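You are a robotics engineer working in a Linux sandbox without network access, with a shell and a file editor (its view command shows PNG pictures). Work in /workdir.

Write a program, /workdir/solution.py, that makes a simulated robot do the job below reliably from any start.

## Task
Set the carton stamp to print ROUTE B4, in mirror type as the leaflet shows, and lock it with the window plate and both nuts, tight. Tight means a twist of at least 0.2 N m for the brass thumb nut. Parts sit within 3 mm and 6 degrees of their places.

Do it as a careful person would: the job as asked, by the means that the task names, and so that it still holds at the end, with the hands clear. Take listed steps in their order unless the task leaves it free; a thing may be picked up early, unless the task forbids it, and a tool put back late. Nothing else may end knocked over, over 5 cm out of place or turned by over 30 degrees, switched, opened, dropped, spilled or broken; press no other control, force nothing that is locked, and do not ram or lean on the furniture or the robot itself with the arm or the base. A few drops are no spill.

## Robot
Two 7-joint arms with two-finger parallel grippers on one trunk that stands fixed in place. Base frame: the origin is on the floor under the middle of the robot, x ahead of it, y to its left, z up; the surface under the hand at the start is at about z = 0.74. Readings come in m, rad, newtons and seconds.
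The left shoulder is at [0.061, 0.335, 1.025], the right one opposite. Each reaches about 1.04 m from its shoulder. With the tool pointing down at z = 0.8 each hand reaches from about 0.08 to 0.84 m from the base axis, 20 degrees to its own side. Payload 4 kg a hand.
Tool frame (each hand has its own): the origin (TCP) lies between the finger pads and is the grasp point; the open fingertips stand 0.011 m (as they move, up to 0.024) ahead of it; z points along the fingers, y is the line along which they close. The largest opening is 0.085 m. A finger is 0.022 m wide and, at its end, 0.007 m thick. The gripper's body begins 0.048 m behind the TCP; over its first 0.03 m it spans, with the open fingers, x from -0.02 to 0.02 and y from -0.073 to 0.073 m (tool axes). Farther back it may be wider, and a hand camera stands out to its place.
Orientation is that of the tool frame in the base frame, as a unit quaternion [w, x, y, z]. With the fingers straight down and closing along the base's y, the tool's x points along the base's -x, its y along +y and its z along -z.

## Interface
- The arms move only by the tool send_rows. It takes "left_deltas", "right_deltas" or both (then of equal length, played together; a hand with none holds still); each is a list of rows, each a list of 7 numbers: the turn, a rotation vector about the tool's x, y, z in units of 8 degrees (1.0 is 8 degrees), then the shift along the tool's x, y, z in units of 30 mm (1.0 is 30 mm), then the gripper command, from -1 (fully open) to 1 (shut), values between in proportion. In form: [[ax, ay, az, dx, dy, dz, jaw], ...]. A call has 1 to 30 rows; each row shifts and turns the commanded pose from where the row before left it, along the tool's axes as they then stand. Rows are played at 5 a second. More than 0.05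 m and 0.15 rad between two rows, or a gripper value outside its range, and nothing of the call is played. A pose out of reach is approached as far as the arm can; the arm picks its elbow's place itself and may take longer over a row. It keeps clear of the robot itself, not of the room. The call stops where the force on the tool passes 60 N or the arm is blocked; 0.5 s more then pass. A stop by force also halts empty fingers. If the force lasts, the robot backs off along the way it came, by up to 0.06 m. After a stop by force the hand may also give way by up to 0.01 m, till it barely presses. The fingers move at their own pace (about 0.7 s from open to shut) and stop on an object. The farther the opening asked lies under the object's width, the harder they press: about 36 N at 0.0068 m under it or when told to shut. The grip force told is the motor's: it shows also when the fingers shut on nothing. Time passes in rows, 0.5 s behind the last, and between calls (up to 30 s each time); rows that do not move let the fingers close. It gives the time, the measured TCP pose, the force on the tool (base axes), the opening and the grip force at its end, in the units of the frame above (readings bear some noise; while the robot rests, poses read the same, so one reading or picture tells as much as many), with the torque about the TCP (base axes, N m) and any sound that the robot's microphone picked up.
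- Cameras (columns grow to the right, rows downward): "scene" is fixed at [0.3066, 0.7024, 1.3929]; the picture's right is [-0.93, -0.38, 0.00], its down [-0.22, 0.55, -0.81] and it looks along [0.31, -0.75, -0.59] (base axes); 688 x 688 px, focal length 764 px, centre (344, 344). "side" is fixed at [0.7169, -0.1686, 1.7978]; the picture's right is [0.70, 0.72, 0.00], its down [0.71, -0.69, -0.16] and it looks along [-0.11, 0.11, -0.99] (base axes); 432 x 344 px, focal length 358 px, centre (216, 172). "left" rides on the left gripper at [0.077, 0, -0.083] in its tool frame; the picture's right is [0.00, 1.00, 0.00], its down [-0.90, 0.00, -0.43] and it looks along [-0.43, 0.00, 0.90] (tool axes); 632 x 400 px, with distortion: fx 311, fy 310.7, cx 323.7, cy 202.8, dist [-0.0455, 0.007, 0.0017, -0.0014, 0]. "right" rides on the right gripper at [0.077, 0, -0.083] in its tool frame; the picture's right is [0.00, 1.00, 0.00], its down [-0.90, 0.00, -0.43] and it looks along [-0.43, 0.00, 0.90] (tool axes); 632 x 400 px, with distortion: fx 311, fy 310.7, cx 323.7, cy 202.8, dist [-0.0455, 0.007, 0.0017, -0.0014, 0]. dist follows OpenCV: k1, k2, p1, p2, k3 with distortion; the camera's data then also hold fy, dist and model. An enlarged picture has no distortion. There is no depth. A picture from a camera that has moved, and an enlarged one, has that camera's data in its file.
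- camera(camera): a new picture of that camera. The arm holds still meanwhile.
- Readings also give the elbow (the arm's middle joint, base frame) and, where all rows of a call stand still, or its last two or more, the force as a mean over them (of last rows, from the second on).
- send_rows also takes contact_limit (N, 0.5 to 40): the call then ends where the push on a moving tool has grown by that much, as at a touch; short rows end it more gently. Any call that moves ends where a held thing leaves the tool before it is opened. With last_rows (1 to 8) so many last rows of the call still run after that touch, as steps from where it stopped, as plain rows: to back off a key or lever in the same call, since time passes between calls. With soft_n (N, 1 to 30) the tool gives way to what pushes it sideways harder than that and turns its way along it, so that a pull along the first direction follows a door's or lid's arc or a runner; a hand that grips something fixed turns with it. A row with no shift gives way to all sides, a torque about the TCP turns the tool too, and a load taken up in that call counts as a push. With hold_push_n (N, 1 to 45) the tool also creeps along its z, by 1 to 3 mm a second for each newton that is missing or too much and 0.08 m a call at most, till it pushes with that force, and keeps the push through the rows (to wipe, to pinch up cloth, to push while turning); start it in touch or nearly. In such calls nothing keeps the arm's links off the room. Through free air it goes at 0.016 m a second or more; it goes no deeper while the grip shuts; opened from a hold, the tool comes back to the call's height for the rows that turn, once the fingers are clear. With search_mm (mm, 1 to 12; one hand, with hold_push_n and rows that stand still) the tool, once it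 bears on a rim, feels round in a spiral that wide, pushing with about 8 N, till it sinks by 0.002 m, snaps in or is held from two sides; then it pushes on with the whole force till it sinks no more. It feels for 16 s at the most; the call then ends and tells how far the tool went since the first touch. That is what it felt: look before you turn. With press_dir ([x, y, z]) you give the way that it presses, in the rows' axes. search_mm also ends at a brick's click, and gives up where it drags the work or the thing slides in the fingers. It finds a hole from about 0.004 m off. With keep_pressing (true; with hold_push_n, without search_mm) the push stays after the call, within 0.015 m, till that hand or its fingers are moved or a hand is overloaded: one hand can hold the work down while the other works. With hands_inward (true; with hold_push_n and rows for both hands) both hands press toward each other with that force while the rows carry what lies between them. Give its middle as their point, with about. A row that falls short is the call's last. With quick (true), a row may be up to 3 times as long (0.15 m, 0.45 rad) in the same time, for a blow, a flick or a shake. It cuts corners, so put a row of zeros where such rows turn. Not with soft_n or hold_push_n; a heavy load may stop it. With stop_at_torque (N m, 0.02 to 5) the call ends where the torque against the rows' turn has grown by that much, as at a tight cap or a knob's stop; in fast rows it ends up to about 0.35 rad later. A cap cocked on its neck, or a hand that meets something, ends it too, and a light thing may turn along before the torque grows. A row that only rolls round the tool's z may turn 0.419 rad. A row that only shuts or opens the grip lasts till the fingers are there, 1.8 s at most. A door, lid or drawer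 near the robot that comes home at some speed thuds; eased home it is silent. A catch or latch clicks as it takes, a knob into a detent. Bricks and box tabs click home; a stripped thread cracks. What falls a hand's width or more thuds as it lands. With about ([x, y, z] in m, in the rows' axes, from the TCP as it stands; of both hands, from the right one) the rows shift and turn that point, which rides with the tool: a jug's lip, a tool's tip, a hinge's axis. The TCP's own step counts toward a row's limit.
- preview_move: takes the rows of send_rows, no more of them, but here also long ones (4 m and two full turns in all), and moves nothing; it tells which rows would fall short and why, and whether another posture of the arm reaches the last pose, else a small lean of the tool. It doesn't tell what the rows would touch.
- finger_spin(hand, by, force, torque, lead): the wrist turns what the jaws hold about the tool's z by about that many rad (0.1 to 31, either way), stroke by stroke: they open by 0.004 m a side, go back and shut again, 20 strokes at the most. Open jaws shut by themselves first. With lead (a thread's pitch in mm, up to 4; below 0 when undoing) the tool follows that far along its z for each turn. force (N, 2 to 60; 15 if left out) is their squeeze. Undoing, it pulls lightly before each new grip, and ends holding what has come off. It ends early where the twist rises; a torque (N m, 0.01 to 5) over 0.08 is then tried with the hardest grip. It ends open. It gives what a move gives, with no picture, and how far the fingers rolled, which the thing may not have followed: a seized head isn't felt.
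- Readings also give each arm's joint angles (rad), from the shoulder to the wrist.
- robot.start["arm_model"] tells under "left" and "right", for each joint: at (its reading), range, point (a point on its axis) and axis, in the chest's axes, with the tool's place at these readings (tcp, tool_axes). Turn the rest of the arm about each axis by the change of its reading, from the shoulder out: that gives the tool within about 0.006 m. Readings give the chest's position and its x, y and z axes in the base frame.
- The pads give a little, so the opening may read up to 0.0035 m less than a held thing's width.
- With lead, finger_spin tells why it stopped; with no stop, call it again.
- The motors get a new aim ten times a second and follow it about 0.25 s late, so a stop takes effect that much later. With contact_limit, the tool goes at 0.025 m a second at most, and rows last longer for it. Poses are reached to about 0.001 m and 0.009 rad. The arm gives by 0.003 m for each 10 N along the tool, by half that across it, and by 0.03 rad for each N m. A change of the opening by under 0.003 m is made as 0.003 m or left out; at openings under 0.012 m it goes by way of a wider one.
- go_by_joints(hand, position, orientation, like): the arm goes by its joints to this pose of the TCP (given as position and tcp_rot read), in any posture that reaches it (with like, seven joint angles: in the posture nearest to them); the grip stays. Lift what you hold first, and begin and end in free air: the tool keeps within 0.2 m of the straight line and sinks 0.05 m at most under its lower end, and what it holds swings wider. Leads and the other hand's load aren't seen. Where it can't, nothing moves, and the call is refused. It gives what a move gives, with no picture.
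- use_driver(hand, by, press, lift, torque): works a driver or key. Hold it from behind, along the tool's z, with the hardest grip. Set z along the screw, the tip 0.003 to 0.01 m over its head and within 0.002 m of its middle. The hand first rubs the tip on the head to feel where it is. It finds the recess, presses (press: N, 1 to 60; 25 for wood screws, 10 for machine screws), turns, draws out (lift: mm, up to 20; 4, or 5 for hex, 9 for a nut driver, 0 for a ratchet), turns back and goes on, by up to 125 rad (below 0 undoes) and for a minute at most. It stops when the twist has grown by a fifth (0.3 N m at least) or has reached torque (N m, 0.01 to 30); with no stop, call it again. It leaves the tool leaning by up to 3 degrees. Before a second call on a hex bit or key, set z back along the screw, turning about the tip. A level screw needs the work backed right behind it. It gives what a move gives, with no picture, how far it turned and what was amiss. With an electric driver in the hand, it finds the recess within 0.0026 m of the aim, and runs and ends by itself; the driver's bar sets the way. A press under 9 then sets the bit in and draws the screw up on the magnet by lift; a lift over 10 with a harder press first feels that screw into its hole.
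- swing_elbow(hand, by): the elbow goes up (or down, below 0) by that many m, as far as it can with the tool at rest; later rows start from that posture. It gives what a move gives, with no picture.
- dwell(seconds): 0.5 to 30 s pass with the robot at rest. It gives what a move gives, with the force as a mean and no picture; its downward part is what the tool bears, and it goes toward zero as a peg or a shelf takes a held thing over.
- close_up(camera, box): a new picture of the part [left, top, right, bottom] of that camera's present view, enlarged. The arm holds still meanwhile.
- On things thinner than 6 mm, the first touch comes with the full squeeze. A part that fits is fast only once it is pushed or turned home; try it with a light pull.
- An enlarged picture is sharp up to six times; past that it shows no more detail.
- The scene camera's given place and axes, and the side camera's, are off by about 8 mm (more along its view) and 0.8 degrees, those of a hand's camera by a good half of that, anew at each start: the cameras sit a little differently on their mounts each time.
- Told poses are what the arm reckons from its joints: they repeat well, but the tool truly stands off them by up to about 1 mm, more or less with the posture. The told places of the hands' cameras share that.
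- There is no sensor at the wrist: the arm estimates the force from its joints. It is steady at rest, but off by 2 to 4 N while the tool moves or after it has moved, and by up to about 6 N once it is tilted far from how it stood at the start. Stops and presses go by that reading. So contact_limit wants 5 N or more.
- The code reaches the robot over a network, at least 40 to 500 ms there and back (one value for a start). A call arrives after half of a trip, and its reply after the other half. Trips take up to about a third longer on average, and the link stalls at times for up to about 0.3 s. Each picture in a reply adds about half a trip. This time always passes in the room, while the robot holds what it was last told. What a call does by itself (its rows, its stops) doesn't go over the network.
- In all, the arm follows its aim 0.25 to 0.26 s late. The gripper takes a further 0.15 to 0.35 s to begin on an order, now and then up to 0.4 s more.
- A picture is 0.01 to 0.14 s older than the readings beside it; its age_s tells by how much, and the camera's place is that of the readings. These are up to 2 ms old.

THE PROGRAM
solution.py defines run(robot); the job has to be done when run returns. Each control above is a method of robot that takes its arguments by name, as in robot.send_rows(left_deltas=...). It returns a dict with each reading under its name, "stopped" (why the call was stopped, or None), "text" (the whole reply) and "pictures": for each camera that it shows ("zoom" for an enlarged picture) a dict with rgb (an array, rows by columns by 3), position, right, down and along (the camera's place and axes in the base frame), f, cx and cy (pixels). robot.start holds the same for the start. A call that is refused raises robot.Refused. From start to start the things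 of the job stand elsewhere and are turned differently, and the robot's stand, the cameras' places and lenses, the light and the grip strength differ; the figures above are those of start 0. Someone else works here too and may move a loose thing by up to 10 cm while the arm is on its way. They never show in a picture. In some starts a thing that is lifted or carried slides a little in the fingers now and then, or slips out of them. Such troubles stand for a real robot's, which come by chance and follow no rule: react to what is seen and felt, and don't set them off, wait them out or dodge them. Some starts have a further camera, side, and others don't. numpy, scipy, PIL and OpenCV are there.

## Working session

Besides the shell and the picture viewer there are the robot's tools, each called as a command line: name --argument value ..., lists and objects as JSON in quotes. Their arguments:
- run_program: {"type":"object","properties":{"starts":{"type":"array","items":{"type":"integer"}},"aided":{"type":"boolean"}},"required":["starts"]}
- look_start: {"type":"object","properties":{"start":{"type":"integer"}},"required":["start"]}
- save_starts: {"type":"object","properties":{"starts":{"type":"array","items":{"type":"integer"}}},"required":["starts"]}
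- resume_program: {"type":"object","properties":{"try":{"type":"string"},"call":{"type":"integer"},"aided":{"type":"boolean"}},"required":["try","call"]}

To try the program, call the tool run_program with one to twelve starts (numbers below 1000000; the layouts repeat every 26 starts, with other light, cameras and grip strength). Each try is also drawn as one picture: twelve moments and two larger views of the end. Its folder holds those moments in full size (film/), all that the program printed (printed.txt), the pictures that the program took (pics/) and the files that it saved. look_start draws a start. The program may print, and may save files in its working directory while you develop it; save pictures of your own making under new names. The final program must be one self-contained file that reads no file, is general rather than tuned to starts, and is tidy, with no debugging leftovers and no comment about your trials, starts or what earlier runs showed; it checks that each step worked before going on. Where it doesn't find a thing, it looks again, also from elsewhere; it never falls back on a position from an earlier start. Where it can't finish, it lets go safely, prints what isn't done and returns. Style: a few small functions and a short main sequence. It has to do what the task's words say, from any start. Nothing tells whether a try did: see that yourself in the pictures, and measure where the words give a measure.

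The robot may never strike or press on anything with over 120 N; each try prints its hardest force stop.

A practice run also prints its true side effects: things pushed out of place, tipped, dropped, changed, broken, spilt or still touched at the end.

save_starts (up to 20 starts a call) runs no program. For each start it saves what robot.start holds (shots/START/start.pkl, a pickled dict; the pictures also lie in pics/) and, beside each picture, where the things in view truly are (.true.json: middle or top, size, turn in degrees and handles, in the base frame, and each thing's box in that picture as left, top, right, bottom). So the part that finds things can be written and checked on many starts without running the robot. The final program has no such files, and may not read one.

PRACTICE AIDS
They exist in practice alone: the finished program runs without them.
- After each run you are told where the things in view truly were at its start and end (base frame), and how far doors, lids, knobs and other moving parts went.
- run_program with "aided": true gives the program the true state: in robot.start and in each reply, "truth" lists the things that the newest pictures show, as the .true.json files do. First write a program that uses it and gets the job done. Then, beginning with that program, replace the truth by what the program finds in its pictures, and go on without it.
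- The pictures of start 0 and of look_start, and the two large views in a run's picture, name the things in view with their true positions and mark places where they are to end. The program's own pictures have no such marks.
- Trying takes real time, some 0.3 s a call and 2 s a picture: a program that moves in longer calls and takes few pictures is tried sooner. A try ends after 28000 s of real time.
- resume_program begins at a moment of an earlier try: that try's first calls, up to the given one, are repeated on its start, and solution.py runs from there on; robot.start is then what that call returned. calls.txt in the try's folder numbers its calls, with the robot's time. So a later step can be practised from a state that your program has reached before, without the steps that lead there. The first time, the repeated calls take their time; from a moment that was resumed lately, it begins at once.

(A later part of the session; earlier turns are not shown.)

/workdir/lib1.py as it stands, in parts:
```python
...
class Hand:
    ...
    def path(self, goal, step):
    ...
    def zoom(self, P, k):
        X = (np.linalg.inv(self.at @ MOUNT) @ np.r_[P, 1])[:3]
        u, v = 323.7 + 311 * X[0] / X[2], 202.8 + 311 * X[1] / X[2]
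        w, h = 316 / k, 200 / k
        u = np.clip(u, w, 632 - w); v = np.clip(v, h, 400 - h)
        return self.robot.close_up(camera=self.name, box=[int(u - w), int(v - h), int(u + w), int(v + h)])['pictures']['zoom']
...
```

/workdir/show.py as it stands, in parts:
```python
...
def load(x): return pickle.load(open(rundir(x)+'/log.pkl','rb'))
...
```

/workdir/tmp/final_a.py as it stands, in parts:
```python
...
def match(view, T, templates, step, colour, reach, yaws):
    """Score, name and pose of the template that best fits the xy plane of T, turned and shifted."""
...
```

run_program --starts '[4000,4001,4002,4003,4004,4005,4006,4007,4008,4009,4010,4011]'

```text
start 4000: the program ran to its end; ended at 1441 s after 498 calls; force stops 0; side effects: none; picture: runs/030_start4000/film.png
truly, at the start (base frame, m): letter r block middle [0.566, 0.066, 0.758], turned -38.0 degrees; letter o block middle [0.521, -0.173, 0.758], turned -73.0 degrees; letter u block middle [0.586, 0.008, 0.758], turned -87.0 degrees; letter t block middle [0.536, 0.225, 0.758], turned 142.0 degrees; letter e block middle [0.74, -0.112, 0.758], turned 35.0 degrees; letter b block middle [0.707, 0.321, 0.758], turned 157.0 degrees; figure four block middle [0.693, -0.184, 0.758], turned -95.0 degrees; window plate middle [0.795, 0.02, 0.757], turned -90.0 degrees; brass thumb nut middle [0.484, -0.073, 0.746], turned -173.0 degrees; brass thumb nut middle [0.582, -0.041, 0.746], turned -26.0 degrees; figure seven block middle [0.635, -0.24, 0.758], turned -95.0 degrees; carton stamp middle [0.665, 0.02, 0.795], turned -90.0 degrees; figure two block middle [0.675, 0.22, 0.758], turned -96.0 degrees
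truly, at the end (base frame, m): letter r block middle [0.664, -0.043, 0.832], turned -90.0 degrees; letter o block middle [0.665, -0.022, 0.832], turned -90.0 degrees; letter u block middle [0.664, -0.001, 0.832], turned -90.0 degrees; letter t block middle [0.665, 0.02, 0.832], turned -90.0 degrees; letter e block middle [0.665, 0.041, 0.832], turned -90.0 degrees; letter b block middle [0.664, 0.062, 0.832], turned -90.0 degrees; figure four block middle [0.664, 0.083, 0.832], turned -90.0 degrees; window plate middle [0.664, 0.019, 0.829], turned -90.0 degrees; brass thumb nut middle [0.664, 0.132, 0.838], turned 165.0 degrees; brass thumb nut middle [0.665, -0.092, 0.838], turned -104.0 degrees; black thumb nut middle [0.575, 0.532, 0.746], turned 90.0 degrees; black thumb nut middle [0.575, 0.59, 0.746], turned 90.0 degrees; figure seven block middle [0.635, -0.24, 0.758], turned -95.0 degrees; black thumb nut middle [0.633, 0.532, 0.746], turned 90.0 degrees; black thumb nut middle [0.633, 0.59, 0.746], turned 90.0 degrees; figure two block middle [0.675, 0.22, 0.758], turned -96.0 degrees
The stamp is set to ROUTE B4 and locked.

start 4001: the program ran to its end; ended at 1114 s after 373 calls; force stops 0; side effects: none; picture: runs/030_start4001/film.png
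truly, at the start (base frame, m): letter r block middle [0.603, 0.331, 0.758], turned -127.0 degrees; letter o block middle [0.431, -0.09, 0.758], turned -77.0 degrees; letter u block middle [0.544, -0.003, 0.758], turned -67.0 degrees; letter t block middle [0.734, -0.101, 0.758], turned -55.0 degrees; letter e block middle [0.583, -0.103, 0.758], turned 35.0 degrees; letter b block middle [0.576, 0.157, 0.758], turned 179.0 degrees; figure four block middle [0.75, -0.227, 0.758], turned -119.0 degrees; window plate middle [0.795, -0.03, 0.757], turned -90.0 degrees; brass thumb nut middle [0.577, 0.098, 0.746], turned 111.0 degrees; brass thumb nut middle [0.469, 0.002, 0.746], turned 79.0 degrees; carton stamp middle [0.665, -0.03, 0.795], turned -90.0 degrees; figure seven block middle [0.635, -0.29, 0.758], turned -95.0 degrees
truly, at the end (base frame, m): letter r block middle [0.664, -0.094, 0.832], turned -90.0 degrees; letter o block middle [0.665, -0.072, 0.832], turned -90.0 degrees; letter u block middle [0.665, -0.052, 0.832], turned -90.0 degrees; letter t block middle [0.665, -0.031, 0.832], turned -90.0 degrees; letter e block middle [0.665, -0.009, 0.832], turned -90.0 degrees; letter b block middle [0.665, 0.012, 0.832], turned -91.0 degrees; figure four block middle [0.665, 0.033, 0.832], turned -90.0 degrees; window plate middle [0.665, -0.03, 0.829], turned -90.0 degrees; brass thumb nut middle [0.665, 0.082, 0.838], turned 49.0 degrees; brass thumb nut middle [0.665, -0.142, 0.838], turned 96.0 degrees; black thumb nut middle [0.575, 0.482, 0.746], turned 90.0 degrees; black thumb nut middle [0.575, 0.54, 0.746], turned 90.0 degrees; figure seven block middle [0.635, -0.29, 0.758], turned -95.0 degrees; black thumb nut middle [0.633, 0.482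, 0.746], turned 90.0 degrees; black thumb nut middle [0.633, 0.54, 0.746], turned 90.0 degrees; arch beam middle [0.697, 0.453, 0.748], turned -90.0 degrees
The stamp is set to ROUTE B4 and locked.

start 4002: the program ran to its end; ended at 1299 s after 403 calls; force stops 0; side effects: none; picture: runs/030_start4002/film.png
truly, at the start (base frame, m): letter r block middle [0.638, 0.287, 0.758], turned 87.0 degrees; letter o block middle [0.564, 0.096, 0.758], turned 54.0 degrees; letter u block middle [0.546, -0.052, 0.758], turned -59.0 degrees; letter t block middle [0.734, 0.129, 0.758], turned 170.0 degrees; letter e block middle [0.604, -0.337, 0.758], turned -1.0 degrees; letter b block middle [0.589, 0.198, 0.758], turned 44.0 degrees; figure four block middle [0.876, -0.224, 0.758], turned 131.0 degrees; window plate middle [0.795, 0.02, 0.757], turned -90.0 degrees; brass thumb nut middle [0.758, -0.169, 0.746], turned 83.0 degrees; brass thumb nut middle [0.561, -0.2, 0.746], turned 155.0 degrees; carton stamp middle [0.665, 0.02, 0.795], turned -90.0 degrees; figure seven block middle [0.635, -0.24, 0.758], turned -95.0 degrees; figure two block middle [0.675, 0.22, 0.758], turned -96.0 degrees; letter a block middle [0.755, 0.22, 0.758], turned -88.0 degrees
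truly, at the end (base frame, m): letter r block middle [0.665, -0.043, 0.832], turned -91.0 degrees; letter o block middle [0.665, -0.022, 0.832], turned -90.0 degrees; letter u block middle [0.665, -0.001, 0.832], turned -90.0 degrees; letter t block middle [0.665, 0.02, 0.832], turned -90.0 degrees; letter e block middle [0.665, 0.041, 0.832], turned -90.0 degrees; letter b block middle [0.665, 0.062, 0.832], turned -90.0 degrees; figure four block middle [0.665, 0.082, 0.832], turned -90.0 degrees; window plate middle [0.665, 0.019, 0.829], turned -90.0 degrees; brass thumb nut middle [0.665, -0.092, 0.838], turned -24.0 degrees; brass thumb nut middle [0.665, 0.132, 0.838], turned 40.0 degrees; black thumb nut middle [0.575, 0.532, 0.746], turned 90.0 degrees; figure seven block middle [0.635, -0.24, 0.758], turned -95.0 degrees; black thumb nut middle [0.575, 0.59, 0.746], turned 90.0 degrees; black thumb nut middle [0.633, 0.532, 0.746], turned 90.0 degrees; black thumb nut middle [0.633, 0.59, 0.746], turned 90.0 degrees; figure two block middle [0.675, 0.22, 0.758], turned -96.0 degrees
The stamp is set to ROUTE B4 and locked.

start 4003: the program ran to its end; ended at 1205 s after 392 calls; force stops 0; side effects: none; picture: runs/030_start4003/film.png
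truly, at the start (base frame, m): letter r block middle [0.818, 0.221, 0.758], turned -81.0 degrees; letter o block middle [0.511, -0.169, 0.758], turned -43.0 degrees; letter u block middle [0.576, -0.022, 0.758], turned 112.0 degrees; letter t block middle [0.717, 0.215, 0.758], turned 59.0 degrees; letter e block middle [0.578, -0.099, 0.758], turned -173.0 degrees; letter b block middle [0.591, 0.285, 0.758], turned -13.0 degrees; figure four block middle [0.667, -0.238, 0.758], turned -172.0 degrees; window plate middle [0.795, -0.03, 0.757], turned -90.0 degrees; brass thumb nut middle [0.497, 0.097, 0.746], turned 95.0 degrees; brass thumb nut middle [0.58, 0.119, 0.746], turned 138.0 degrees; carton stamp middle [0.665, -0.03, 0.795], turned -90.0 degrees; figure two block middle [0.675, 0.17, 0.758], turned -96.0 degrees; figure seven block middle [0.635, -0.29, 0.758], turned -95.0 degrees; letter a block middle [0.755, 0.17, 0.758], turned -88.0 degrees
truly, at the end (base frame, m): letter r block middle [0.665, -0.093, 0.832], turned -90.0 degrees; letter o block middle [0.665, -0.072, 0.832], turned -90.0 degrees; letter u block middle [0.665, -0.051, 0.832], turned -90.0 degrees; letter t block middle [0.665, -0.03, 0.832], turned -90.0 degrees; letter e block middle [0.665, -0.008, 0.832], turned -90.0 degrees; letter b block middle [0.665, 0.012, 0.832], turned -90.0 degrees; figure four block middle [0.665, 0.034, 0.832], turned -90.0 degrees; window plate middle [0.664, -0.029, 0.829], turned -90.0 degrees; brass thumb nut middle [0.665, 0.083, 0.838], turned 89.0 degrees; brass thumb nut middle [0.665, -0.141, 0.838], turned 179.0 degrees; black thumb nut middle [0.575, 0.482, 0.746], turned 90.0 degrees; black thumb nut middle [0.575, 0.54, 0.746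], turned 90.0 degrees; figure seven block middle [0.635, -0.29, 0.758], turned -95.0 degrees; black thumb nut middle [0.633, 0.482, 0.746], turned 90.0 degrees; black thumb nut middle [0.633, 0.54, 0.746], turned 90.0 degrees; arch beam middle [0.697, 0.453, 0.748], turned -90.0 degrees
The stamp is set to ROUTE B4 and locked.

start 4004: the program ran to its end; ended at 1181 s after 403 calls; force stops 0; side effects: none; picture: runs/030_start4004/film.png
truly, at the start (base frame, m): letter r block middle [0.757, 0.256, 0.758], turned 67.0 degrees; letter o block middle [0.566, -0.081, 0.758], turned -172.0 degrees; letter u block middle [0.575, -0.205, 0.758], turned -36.0 degrees; letter t block middle [0.505, 0.314, 0.758], turned 169.0 degrees; letter e block middle [0.798, -0.314, 0.758], turned 180.0 degrees; letter b block middle [0.571, 0.135, 0.758], turned 108.0 degrees; figure four block middle [0.546, -0.016, 0.758], turned -115.0 degrees; window plate middle [0.795, -0.03, 0.757], turned -90.0 degrees; brass thumb nut middle [0.496, 0.164, 0.746], turned -94.0 degrees; brass thumb nut middle [0.499, -0.194, 0.746], turned 141.0 degrees; carton stamp middle [0.665, -0.03, 0.795], turned -90.0 degrees; figure seven block middle [0.635, -0.29, 0.758], turned -95.0 degrees
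truly, at the end (base frame, m): letter r block middle [0.665, -0.093, 0.832], turned -90.0 degrees; letter o block middle [0.664, -0.072, 0.832], turned -90.0 degrees; letter u block middle [0.664, -0.051, 0.832], turned -90.0 degrees; letter t block middle [0.664, -0.03, 0.832], turned -90.0 degrees; letter e block middle [0.664, -0.009, 0.832], turned -90.0 degrees; letter b block middle [0.664, 0.012, 0.832], turned -90.0 degrees; figure four block middle [0.665, 0.033, 0.832], turned -90.0 degrees; window plate middle [0.665, -0.029, 0.829], turned -90.0 degrees; brass thumb nut middle [0.665, -0.142, 0.838], turned -164.0 degrees; brass thumb nut middle [0.665, 0.082, 0.838], turned 143.0 degrees; black thumb nut middle [0.575, 0.482, 0.746], turned 90.0 degrees; black thumb nut middle [0.575, 0.54, 0.746], turned 90.0 degrees; figure seven block middle [0.635, -0.29, 0.758], turned -95.0 degrees; black thumb nut middle [0.633, 0.482, 0.746], turned 90.0 degrees; black thumb nut middle [0.633, 0.54, 0.746], turned 90.0 degrees; arch beam middle [0.697, 0.453, 0.748], turned -90.0 degrees
The stamp is set to ROUTE B4 and locked.

start 4005: the program ran to its end; ended at 1513 s after 478 calls; force stops 0; side effects: none; picture: runs/030_start4005/film.png
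truly, at the start (base frame, m): letter r block middle [0.475, 0.241, 0.758], turned -18.0 degrees; letter o block middle [0.447, -0.06, 0.758], turned 121.0 degrees; letter u block middle [0.678, -0.246, 0.758], turned -18.0 degrees; letter t block middle [0.724, 0.359, 0.758], turned -56.0 degrees; letter e block middle [0.719, -0.144, 0.758], turned -32.0 degrees; letter b block middle [0.51, 0.077, 0.758], turned -80.0 degrees; figure four block middle [0.586, -0.249, 0.758], turned 73.0 degrees; window plate middle [0.845, 0.07, 0.757], turned -90.0 degrees; brass thumb nut middle [0.574, 0.011, 0.746], turned -83.0 degrees; brass thumb nut middle [0.628, -0.102, 0.746], turned 81.0 degrees; figure seven block middle [0.685, -0.19, 0.758], turned -95.0 degrees; carton stamp middle [0.715, 0.07, 0.795], turned -90.0 degrees
truly, at the end (base frame, m): letter r block middle [0.714, 0.007, 0.832], turned -90.0 degrees; letter o block middle [0.714, 0.028, 0.832], turned -90.0 degrees; letter u block middle [0.715, 0.049, 0.832], turned -90.0 degrees; letter t block middle [0.715, 0.07, 0.832], turned -90.0 degrees; letter e block middle [0.715, 0.091, 0.832], turned -90.0 degrees; letter b block middle [0.715, 0.112, 0.832], turned -90.0 degrees; figure four block middle [0.715, 0.133, 0.832], turned -90.0 degrees; window plate middle [0.715, 0.07, 0.829], turned -90.0 degrees; brass thumb nut middle [0.715, 0.182, 0.838], turned -116.0 degrees; brass thumb nut middle [0.715, -0.042, 0.838], turned 103.0 degrees; black thumb nut middle [0.625, 0.582, 0.746], turned 90.0 degrees; figure two block middle [0.725, 0.27, 0.758], turned -96.0 degrees; black thumb nut middle [0.625, 0.64, 0.746], turned 90.0 degrees; black thumb nut middle [0.683, 0.582, 0.746], turned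 90.0 degrees; figure seven block middle [0.685, -0.19, 0.758], turned -95.0 degrees; black thumb nut middle [0.683, 0.64, 0.746], turned 90.0 degrees
The stamp is set to ROUTE B4 and locked.

start 4006: the program ran to its end; ended at 1125 s after 364 calls; force stops 0; side effects: none; picture: runs/030_start4006/film.png
truly, at the start (base frame, m): letter r block middle [0.779, 0.324, 0.758], turned 157.0 degrees; letter o block middle [0.775, -0.179, 0.758], turned 78.0 degrees; letter u block middle [0.533, 0.051, 0.758], turned 156.0 degrees; letter t block middle [0.45, 0.064, 0.758], turned 97.0 degrees; letter e block middle [0.587, 0.075, 0.758], turned -14.0 degrees; letter b block middle [0.715, 0.339, 0.758], turned -127.0 degrees; figure four block middle [0.744, 0.106, 0.758], turned -14.0 degrees; window plate middle [0.795, 0.07, 0.757], turned -90.0 degrees; brass thumb nut middle [0.735, 0.229, 0.746], turned -80.0 degrees; brass thumb nut middle [0.72, -0.189, 0.746], turned 39.0 degrees; figure seven block middle [0.635, -0.19, 0.758], turned -95.0 degrees; carton stamp middle [0.665, 0.07, 0.795], turned -90.0 degrees; figure two block middle [0.675, 0.27, 0.758], turned -96.0 degrees
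truly, at the end (base frame, m): letter r block middle [0.665, 0.007, 0.832], turned -90.0 degrees; letter o block middle [0.665, 0.028, 0.832], turned -90.0 degrees; letter u block middle [0.665, 0.049, 0.832], turned -90.0 degrees; letter t block middle [0.664, 0.07, 0.832], turned -90.0 degrees; letter e block middle [0.665, 0.091, 0.832], turned -89.0 degrees; letter b block middle [0.664, 0.112, 0.832], turned -90.0 degrees; figure four block middle [0.664, 0.133, 0.832], turned -90.0 degrees; window plate middle [0.664, 0.069, 0.829], turned -90.0 degrees; brass thumb nut middle [0.664, 0.182, 0.838], turned -25.0 degrees; brass thumb nut middle [0.665, -0.042, 0.838], turned -32.0 degrees; black thumb nut middle [0.575, 0.582, 0.746], turned 90.0 degrees; figure two block middle [0.675, 0.27, 0.758], turned -96.0 degrees; figure seven block middle [0.635, -0.19, 0.758], turned -95.0 degrees; black thumb nut middle [0.633, 0.582, 0.746], turned 90.0 degrees; black thumb nut middle [0.575, 0.64, 0.746], turned 90.0 degrees; arch beam middle [0.697, 0.553, 0.748], turned -90.0 degrees
The stamp is set to ROUTE B4 and locked.

start 4007: the program ran to its end; ended at 1248 s after 383 calls; force stops 0; side effects: none; picture: runs/030_start4007/film.png
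truly, at the start (base frame, m): letter r block middle [0.498, 0.229, 0.758], turned -32.0 degrees; letter o block middle [0.745, -0.269, 0.758], turned -3.0 degrees; letter u block middle [0.549, -0.273, 0.758], turned 38.0 degrees; letter t block middle [0.59, -0.059, 0.758], turned 2.0 degrees; letter e block middle [0.555, 0.052, 0.758], turned -144.0 degrees; letter b block middle [0.844, -0.064, 0.758], turned -6.0 degrees; figure four block middle [0.529, -0.045, 0.758], turned 92.0 degrees; window plate middle [0.795, -0.08, 0.757], turned -90.0 degrees; brass thumb nut middle [0.623, 0.133, 0.746], turned 64.0 degrees; brass thumb nut middle [0.426, -0.339, 0.746], turned -155.0 degrees; carton stamp middle [0.665, -0.08, 0.795], turned -90.0 degrees
truly, at the end (base frame, m): letter r block middle [0.665, -0.144, 0.832], turned -91.0 degrees; letter o block middle [0.666, -0.123, 0.832], turned -90.0 degrees; letter u block middle [0.666, -0.101, 0.832], turned -90.0 degrees; letter t block middle [0.665, -0.081, 0.832], turned -90.0 degrees; letter e block middle [0.665, -0.059, 0.832], turned -90.0 degrees; letter b block middle [0.665, -0.039, 0.832], turned -90.0 degrees; figure four block middle [0.665, -0.017, 0.832], turned -90.0 degrees; window plate middle [0.665, -0.08, 0.829], turned -90.0 degrees; brass thumb nut middle [0.666, 0.032, 0.838], turned 30.0 degrees; brass thumb nut middle [0.666, -0.192, 0.838], turned -149.0 degrees; black thumb nut middle [0.575, 0.432, 0.746], turned 90.0 degrees; black thumb nut middle [0.575, 0.49, 0.746], turned 90.0 degrees; figure seven block middle [0.635, -0.34, 0.758], turned -95.0 degrees; black thumb nut middle [0.633, 0.432, 0.746], turned 90.0 degrees; black thumb nut middle [0.633, 0.49, 0.746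], turned 90.0 degrees; arch beam middle [0.697, 0.403, 0.748], turned -90.0 degrees
The stamp is set to ROUTE B4 and locked.

start 4008: the program ran to its end; ended at 1152 s after 374 calls; force stops 0; side effects: none; picture: runs/030_start4008/film.png
truly, at the start (base frame, m): letter r block middle [0.525, 0.165, 0.758], turned 27.0 degrees; letter o block middle [0.643, -0.299, 0.758], turned 102.0 degrees; letter u block middle [0.511, -0.136, 0.758], turned -109.0 degrees; letter t block middle [0.737, 0.377, 0.758], turned 115.0 degrees; letter e block middle [0.466, 0.002, 0.758], turned 7.0 degrees; letter b block middle [0.616, 0.148, 0.758], turned -164.0 degrees; figure four block middle [0.693, -0.137, 0.758], turned 31.0 degrees; window plate middle [0.845, 0.07, 0.757], turned -90.0 degrees; brass thumb nut middle [0.64, 0.024, 0.746], turned 112.0 degrees; brass thumb nut middle [0.783, 0.213, 0.746], turned -52.0 degrees; carton stamp middle [0.715, 0.07, 0.795], turned -90.0 degrees; figure seven block middle [0.685, -0.19, 0.758], turned -95.0 degrees
truly, at the end (base frame, m): letter r block middle [0.714, 0.006, 0.832], turned -90.0 degrees; letter o block middle [0.714, 0.027, 0.832], turned -90.0 degrees; letter u block middle [0.715, 0.049, 0.832], turned -90.0 degrees; letter t block middle [0.715, 0.069, 0.832], turned -90.0 degrees; letter e block middle [0.714, 0.09, 0.832], turned -90.0 degrees; letter b block middle [0.715, 0.112, 0.832], turned -90.0 degrees; figure four block middle [0.715, 0.133, 0.832], turned -91.0 degrees; window plate middle [0.714, 0.07, 0.829], turned -90.0 degrees; brass thumb nut middle [0.714, -0.042, 0.838], turned 10.0 degrees; brass thumb nut middle [0.715, 0.182, 0.838], turned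 -147.0 degrees; black thumb nut middle [0.625, 0.582, 0.746], turned 90.0 degrees; figure two block middle [0.725, 0.27, 0.758], turned -96.0 degrees; black thumb nut middle [0.625, 0.64, 0.746], turned 90.0 degrees; figure seven block middle [0.685, -0.19, 0.758], turned -95.0 degrees; black thumb nut middle [0.683, 0.582, 0.746], turned 90.0 degrees; black thumb nut middle [0.683, 0.64, 0.746], turned 90.0 degrees
The stamp is set to ROUTE B4 and locked.

start 4009: the program ran to its end; ended at 1134 s after 360 calls; force stops 0; side effects: none; picture: runs/030_start4009/film.png
truly, at the start (base frame, m): letter r block middle [0.535, 0.132, 0.758], turned 94.0 degrees; letter o block middle [0.47, 0.052, 0.758], turned 37.0 degrees; letter u block middle [0.542, -0.005, 0.758], turned 76.0 degrees; letter t block middle [0.606, 0.259, 0.758], turned 70.0 degrees; letter e block middle [0.594, -0.074, 0.758], turned -18.0 degrees; letter b block middle [0.533, 0.042, 0.758], turned -104.0 degrees; figure four block middle [0.609, -0.187, 0.758], turned 111.0 degrees; window plate middle [0.795, 0.02, 0.757], turned -90.0 degrees; brass thumb nut middle [0.616, 0.204, 0.746], turned -136.0 degrees; brass thumb nut middle [0.522, -0.161, 0.746], turned 142.0 degrees; figure seven block middle [0.635, -0.24, 0.758], turned -95.0 degrees; carton stamp middle [0.665, 0.02, 0.795], turned -90.0 degrees; figure two block middle [0.675, 0.22, 0.758], turned -96.0 degrees
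truly, at the end (base frame, m): letter r block middle [0.664, -0.043, 0.832], turned -91.0 degrees; letter o block middle [0.665, -0.022, 0.832], turned -90.0 degrees; letter u block middle [0.664, -0.002, 0.832], turned -90.0 degrees; letter t block middle [0.665, 0.019, 0.832], turned -89.0 degrees; letter e block middle [0.664, 0.04, 0.832], turned -90.0 degrees; letter b block middle [0.664, 0.061, 0.832], turned -90.0 degrees; figure four block middle [0.664, 0.083, 0.832], turned -90.0 degrees; window plate middle [0.664, 0.019, 0.829], turned -90.0 degrees; brass thumb nut middle [0.664, 0.132, 0.838], turned -175.0 degrees; brass thumb nut middle [0.665, -0.092, 0.838], turned 161.0 degrees; black thumb nut middle [0.575, 0.532, 0.746], turned 90.0 degrees; black thumb nut middle [0.575, 0.59, 0.746], turned 90.0 degrees; figure seven block middle [0.635, -0.24, 0.758], turned -95.0 degrees; black thumb nut middle [0.633, 0.532, 0.746], turned 90.0 degrees; black thumb nut middle [0.633, 0.59, 0.746], turned 90.0 degrees; arch beam middle [0.697, 0.503, 0.748], turned -90.0 degrees
The stamp is set to ROUTE B4 and locked.

start 4010: the program ran to its end; ended at 1135 s after 391 calls; force stops 0; side effects: none; picture: runs/030_start4010/film.png
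truly, at the start (base frame, m): letter r block middle [0.581, 0.221, 0.758], turned 132.0 degrees; letter o block middle [0.607, -0.28, 0.758], turned -7.0 degrees; letter u block middle [0.793, -0.283, 0.758], turned 14.0 degrees; letter t block middle [0.686, 0.179, 0.758], turned 10.0 degrees; letter e block middle [0.503, -0.126, 0.758], turned -103.0 degrees; letter b block middle [0.597, 0.137, 0.758], turned -25.0 degrees; figure four block middle [0.556, -0.128, 0.758], turned -155.0 degrees; window plate middle [0.795, -0.08, 0.757], turned -90.0 degrees; brass thumb nut middle [0.413, 0.0, 0.746], turned 167.0 degrees; brass thumb nut middle [0.554, 0.067, 0.746], turned 126.0 degrees; carton stamp middle [0.665, -0.08, 0.795], turned -90.0 degrees
truly, at the end (base frame, m): letter r block middle [0.665, -0.143, 0.832], turned -90.0 degrees; letter o block middle [0.665, -0.122, 0.832], turned -90.0 degrees; letter u block middle [0.665, -0.101, 0.832], turned -90.0 degrees; letter t block middle [0.665, -0.08, 0.832], turned -90.0 degrees; letter e block middle [0.665, -0.059, 0.832], turned -90.0 degrees; letter b block middle [0.665, -0.038, 0.832], turned -90.0 degrees; figure four block middle [0.665, -0.017, 0.832], turned -90.0 degrees; window plate middle [0.665, -0.08, 0.829], turned -90.0 degrees; brass thumb nut middle [0.665, -0.192, 0.838], turned 175.0 degrees; brass thumb nut middle [0.665, 0.032, 0.838], turned 73.0 degrees; black thumb nut middle [0.575, 0.432, 0.746], turned 90.0 degrees; black thumb nut middle [0.575, 0.49, 0.746], turned 90.0 degrees; figure seven block middle [0.635, -0.34, 0.758], turned -95.0 degrees; black thumb nut middle [0.633, 0.432, 0.746], turned 90.0 degrees; black thumb nut middle [0.633, 0.49, 0.746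], turned 90.0 degrees; arch beam middle [0.697, 0.403, 0.748], turned -90.0 degrees
The stamp is set to ROUTE B4 and locked.

start 4011: the program ran to its end; ended at 1128 s after 372 calls; force stops 0; side effects: none; picture: runs/030_start4011/film.png
truly, at the start (base frame, m): letter r block middle [0.561, 0.288, 0.758], turned 158.0 degrees; letter o block middle [0.743, -0.333, 0.758], turned -68.0 degrees; letter u block middle [0.572, -0.226, 0.758], turned 71.0 degrees; letter t block middle [0.744, 0.247, 0.758], turned 99.0 degrees; letter e block middle [0.566, -0.078, 0.758], turned -120.0 degrees; letter b block middle [0.55, 0.065, 0.758], turned 104.0 degrees; figure four block middle [0.749, -0.243, 0.758], turned 130.0 degrees; window plate middle [0.845, -0.03, 0.757], turned -90.0 degrees; brass thumb nut middle [0.607, 0.068, 0.746], turned -97.0 degrees; brass thumb nut middle [0.548, 0.123, 0.746], turned -36.0 degrees; carton stamp middle [0.715, -0.03, 0.795], turned -90.0 degrees; figure two block middle [0.725, 0.17, 0.758], turned -96.0 degrees
truly, at the end (base frame, m): letter r block middle [0.714, -0.093, 0.832], turned -90.0 degrees; letter o block middle [0.714, -0.072, 0.832], turned -90.0 degrees; letter u block middle [0.714, -0.051, 0.832], turned -90.0 degrees; letter t block middle [0.714, -0.03, 0.832], turned -90.0 degrees; letter e block middle [0.714, -0.009, 0.832], turned -90.0 degrees; letter b block middle [0.714, 0.012, 0.832], turned -90.0 degrees; figure four block middle [0.715, 0.033, 0.832], turned -90.0 degrees; window plate middle [0.714, -0.031, 0.829], turned -90.0 degrees; brass thumb nut middle [0.715, -0.142, 0.838], turned -75.0 degrees; brass thumb nut middle [0.715, 0.082, 0.838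], turned -71.0 degrees; black thumb nut middle [0.625, 0.482, 0.746], turned 90.0 degrees; black thumb nut middle [0.625, 0.54, 0.746], turned 90.0 degrees; figure seven block middle [0.685, -0.29, 0.758], turned -95.0 degrees; black thumb nut middle [0.683, 0.482, 0.746], turned 90.0 degrees; black thumb nut middle [0.683, 0.54, 0.746], turned 90.0 degrees; arch beam middle [0.747, 0.453, 0.748], turned -90.0 degrees
The stamp is set to ROUTE B4 and locked.
```

```bash
cd /workdir; md5sum solution.py; ls runs/030_start4000; grep -n finger_spin runs/030_start4000/calls.txt | tail -5 | cut -c1-300; sed -n 100,103p runs/030_start4000/calls.txt | cut -c1-250; for d in runs/030_*; do echo "$d $(grep -c 'left the tool' $d/calls.txt)"; done
```

```text
7c59ed157ea259d8f0c2f2f428089cfc  solution.py
calls.txt
film
film.png
pics
printed.txt
solution.py
435:435 1265.7 s finger_spin
446:446 1302.4 s finger_spin
454:454 1331.4 s finger_spin
462:462 1361.0 s finger_spin
470:470 1391.1 s finger_spin
100 144.5 s send_rows
101 147.9 s send_rows
102 149.6 s send_rows
103 152.0 s send_rows
runs/030_start4000 0
runs/030_start4001 0
runs/030_start4002 0
runs/030_start4003 0
runs/030_start4004 0
runs/030_start4005 0
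runs/030_start4006 0
runs/030_start4007 0
runs/030_start4008 0
runs/030_start4009 0
runs/030_start4010 0
runs/030_start4011 0
```

View /workdir/runs/030_start4000/film.png

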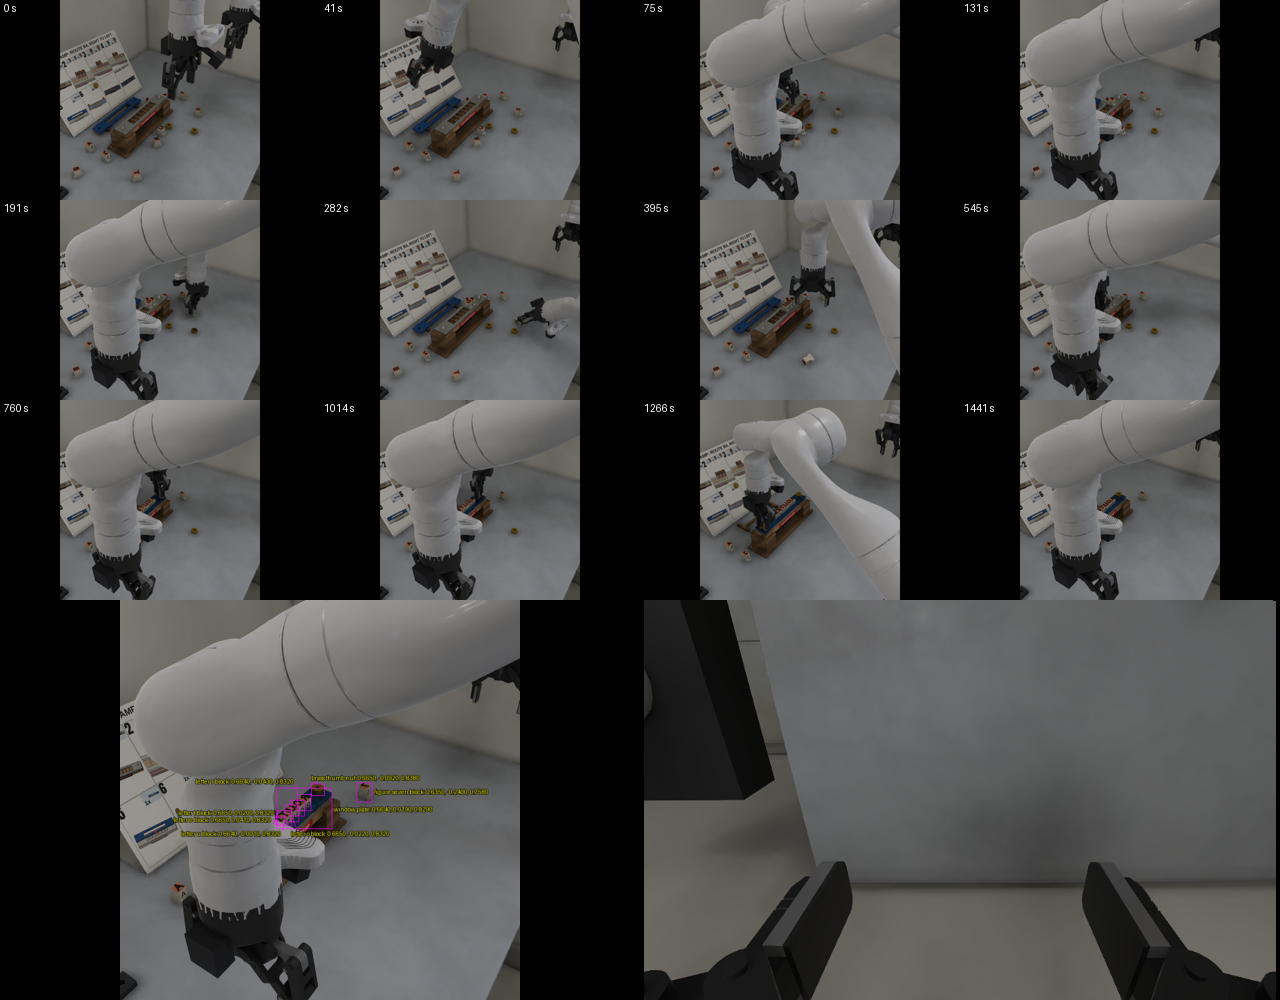

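```bash
cd /workdir; ls runs/030_start4000/pics | head -6; ls runs/030_start4000/pics | wc -l; cat runs/030_start4000/pics/$(ls runs/030_start4000/pics | grep zoom | grep json | head -1) | head -c 700; echo; cat > t52.py <<'E'
import sys,glob,re
for p in sorted(glob.glob(f'runs/{sys.argv[1]}_*')):
    rows=[l.split() for l in open(p+'/calls.txt') if re.match(r'\d+ [\d.]+ s',l)]
    t=[float(r[1]) for r in rows]
    d=[round(t[i]-t[i-1]) for i,r in enumerate(rows) if r[3]=='finger_spin']
    print(p[9:],d)
E
python t52.py 030; echo; python t52.py 029 | head -4
```

```text
000_left.json
000_left.png
000_right.json
000_right.png
000_scene.json
000_scene.png
188
{"position": [0.7057, 0.1697, 1.1672], "right": [-0.0067, -1.0, -0.0034], "down": [-0.9999, 0.0065, 0.0099], "along": [-0.0099, 0.0035, -1.0], "f": 289.9, "cx": 322.1, "cy": 201.9, "age_s": 0.05}
start4000 [62, 62, 60, 34, 40, 69, 70, 69, 18, 14, 16, 17]
start4001 [59, 60, 60, 31, 28, 59, 62, 68, 17, 17, 15, 13]
start4002 [59, 58, 58, 33, 28, 59, 60, 62, 16, 33, 44, 16, 52, 16]
start4003 [51, 63, 60, 33, 27, 59, 61, 70, 18, 16, 17, 15]
start4004 [56, 60, 60, 30, 27, 60, 63, 66, 18, 17, 14, 13]
start4005 [53, 60, 62, 32, 40, 61, 68, 62, 14, 19, 17, 14, 14]
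start4006 [52, 56, 60, 32, 27, 68, 66, 68, 18, 18, 14, 13]
start4007 [60, 63, 60, 33, 28, 64, 61, 70, 18, 17, 16, 16]
start4008 [53, 55, 54, 32, 40, 59, 68, 76, 18, 18, 15, 13]
start4009 [62, 60, 62, 34, 27, 61, 68, 67, 18, 16, 14, 16]
start4010 [60, 59, 63, 30, 27, 67, 61, 71, 18, 16, 13, 15]
start4011 [56, 63, 62, 33, 27, 59, 60, 61, 13, 18, 17, 13, 14]

start2990 [60, 63, 56, 31, 27, 60, 69, 69, 20, 15, 15, 14]
start2991 [57, 59, 60, 32, 40, 61, 69, 62, 15, 30, 17, 14, 15]
start2994 [52, 53, 58, 31, 40, 70, 61, 62, 12, 18, 17, 16, 13]
start2997 [53, 56, 59, 33, 28, 69, 61, 62, 13, 19, 17, 13, 14]
```

```bash
cd /workdir; grep finger_spin runs/030_start4002/calls.txt | tail -6; ls runs/030_start4000/pics | sed -n 9,16p; cat > t53.py <<'E'
import sys,glob,json,re,os
import numpy as np
for p in sorted(glob.glob(f'runs/{sys.argv[1]}_*')):
    L=[]
    for f in sorted(glob.glob(p+'/pics/*zoom*.json')):
        if 'true' in f: continue
        j=json.load(open(f)); L.append((os.path.basename(f)[:-5],np.array(j['position']),j['f']))
    high=[i for i,(n,c,f) in enumerate(L) if c[2]>1.135 and f<400]
    print(p[9:],len(L),'survey views:',[L[i][0][:3] for i in high])
E
python t53.py 030; python t53.py 029
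```

```text
345 1039.3 s finger_spin
356 1089.3 s finger_spin
364 1146.9 s finger_spin
372 1176.3 s finger_spin
380 1242.7 s finger_spin
387 1268.6 s finger_spin
009_zoom.json
009_zoom.png
012_zoom.json
012_zoom.png
014_zoom.json
014_zoom.png
017_zoom.json
017_zoom.png
start4000 90 survey views: ['009', '028', '040', '052', '078', '081', '171', '209', '252', '280', '545', '547', '553']
start4001 65 survey views: ['008', '028', '038', '048', '074', '078']
start4002 67 survey views: ['008', '028', '041', '049', '075', '078']
start4003 67 survey views: ['009', '029', '044', '054', '080', '083']
start4004 75 survey views: ['006', '025', '037', '046', '072', '076', '441', '443', '449']
start4005 86 survey views: ['009', '029', '042', '051', '078', '081', '269', '304', '334', '528', '534', '536']
start4006 62 survey views: ['006', '025', '040', '045', '071', '074']
start4007 68 survey views: ['006', '026', '040', '050', '077', '084']
start4008 62 survey views: ['006', '025', '040', '046', '072', '075']
start4009 62 survey views: ['006', '025', '039', '049', '075', '078']
start4010 77 survey views: ['009', '029', '045', '055', '081', '087', '354']
start4011 63 survey views: ['008', '027', '040', '047', '073', '079']
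start2990 61 survey views: ['008', '028', '040', '047', '073', '078']
start2991 72 survey views: ['008', '028', '044', '055', '082', '089']
start2994 63 survey views: ['006', '026', '040', '046', '073', '077']
start2997 60 survey views: ['008', '028', '041', '047', '073', '078']
start3000 68 survey views: ['009', '028', '040', '052', '078', '082']
start3001 64 survey views: ['006', '026', '042', '050', '077', '079']
start3002 67 survey views: ['006', '026', '041', '053', '079', '083']
start3004 82 survey views: ['006', '026', '038', '047', '073', '077', '236', '273', '398', '400', '490', '492', '499']
start3007 68 survey views: ['006', '026', '041', '047', '073', '075', '358']
start3010 82 survey views: ['006', '026', '041', '049', '075', '079', '368', '395', '473', '479', '481']
start3012 66 survey views: ['009', '029', '041', '053', '079', '083']
start3014 80 survey views: ['009', '029', '043', '053', '079', '083']
```

```bash
cd /workdir; cat > t54.py <<'E'
import sys,glob,os,cv2,numpy as np
tiles=[]
for spec in sys.argv[1:]:
    run,a,b=spec.split(':')
    fs=[f for f in sorted(glob.glob(f'runs/030_start{run}/pics/*zoom.png')) if int(a)<=int(os.path.basename(f)[:3])<=int(b)]
    for f in fs:
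        im=cv2.imread(f); s=min(240/im.shape[1],160/im.shape[0]); im=cv2.resize(im,None,fx=s,fy=s,interpolation=cv2.INTER_AREA)
        t=np.zeros((160,240,3),np.uint8); t[:im.shape[0],:im.shape[1]]=im
        cv2.putText(t,run+' '+os.path.basename(f)[:3],(3,14),0,0.5,(0,255,255),1); tiles.append(t)
while len(tiles)%7: tiles.append(np.zeros_like(tiles[0]))
cv2.imwrite('m.png',np.vstack([np.hstack(tiles[i:i+7]) for i in range(0,len(tiles),7)])); print(len(tiles))
E
python t54.py 4000:160:300 4005:255:350
```

```text
42
```

View /workdir/m.png

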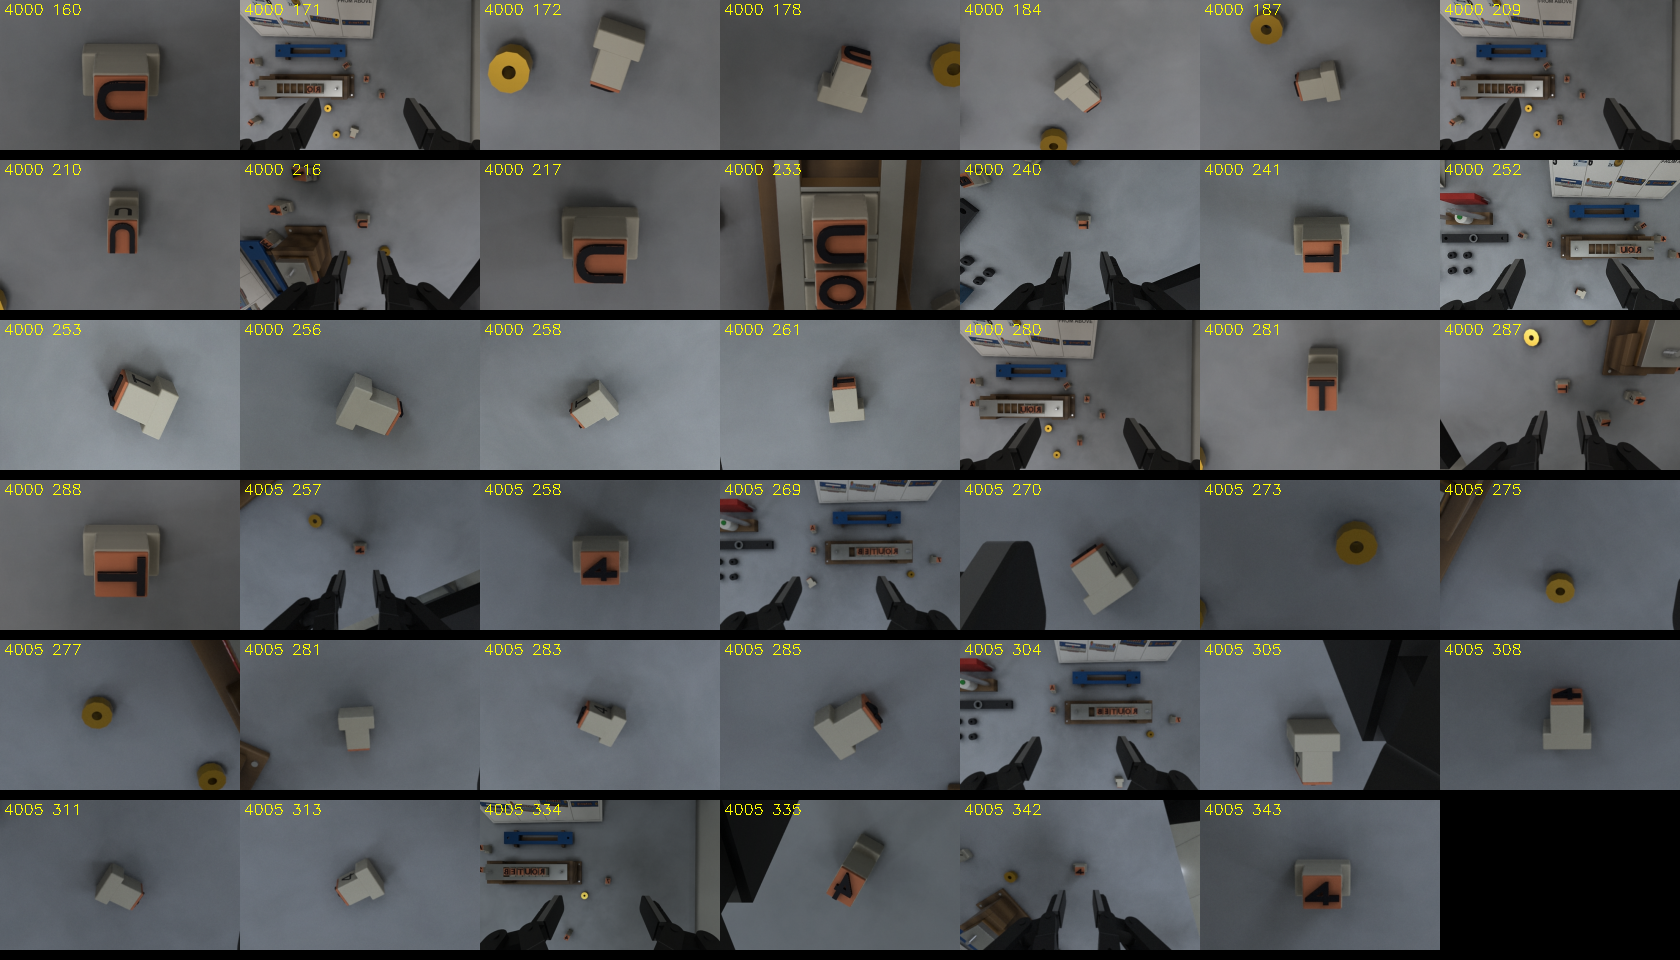

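```bash
cd /workdir; python t54.py 4004:235:440 4010:285:450
```

```text
28
```

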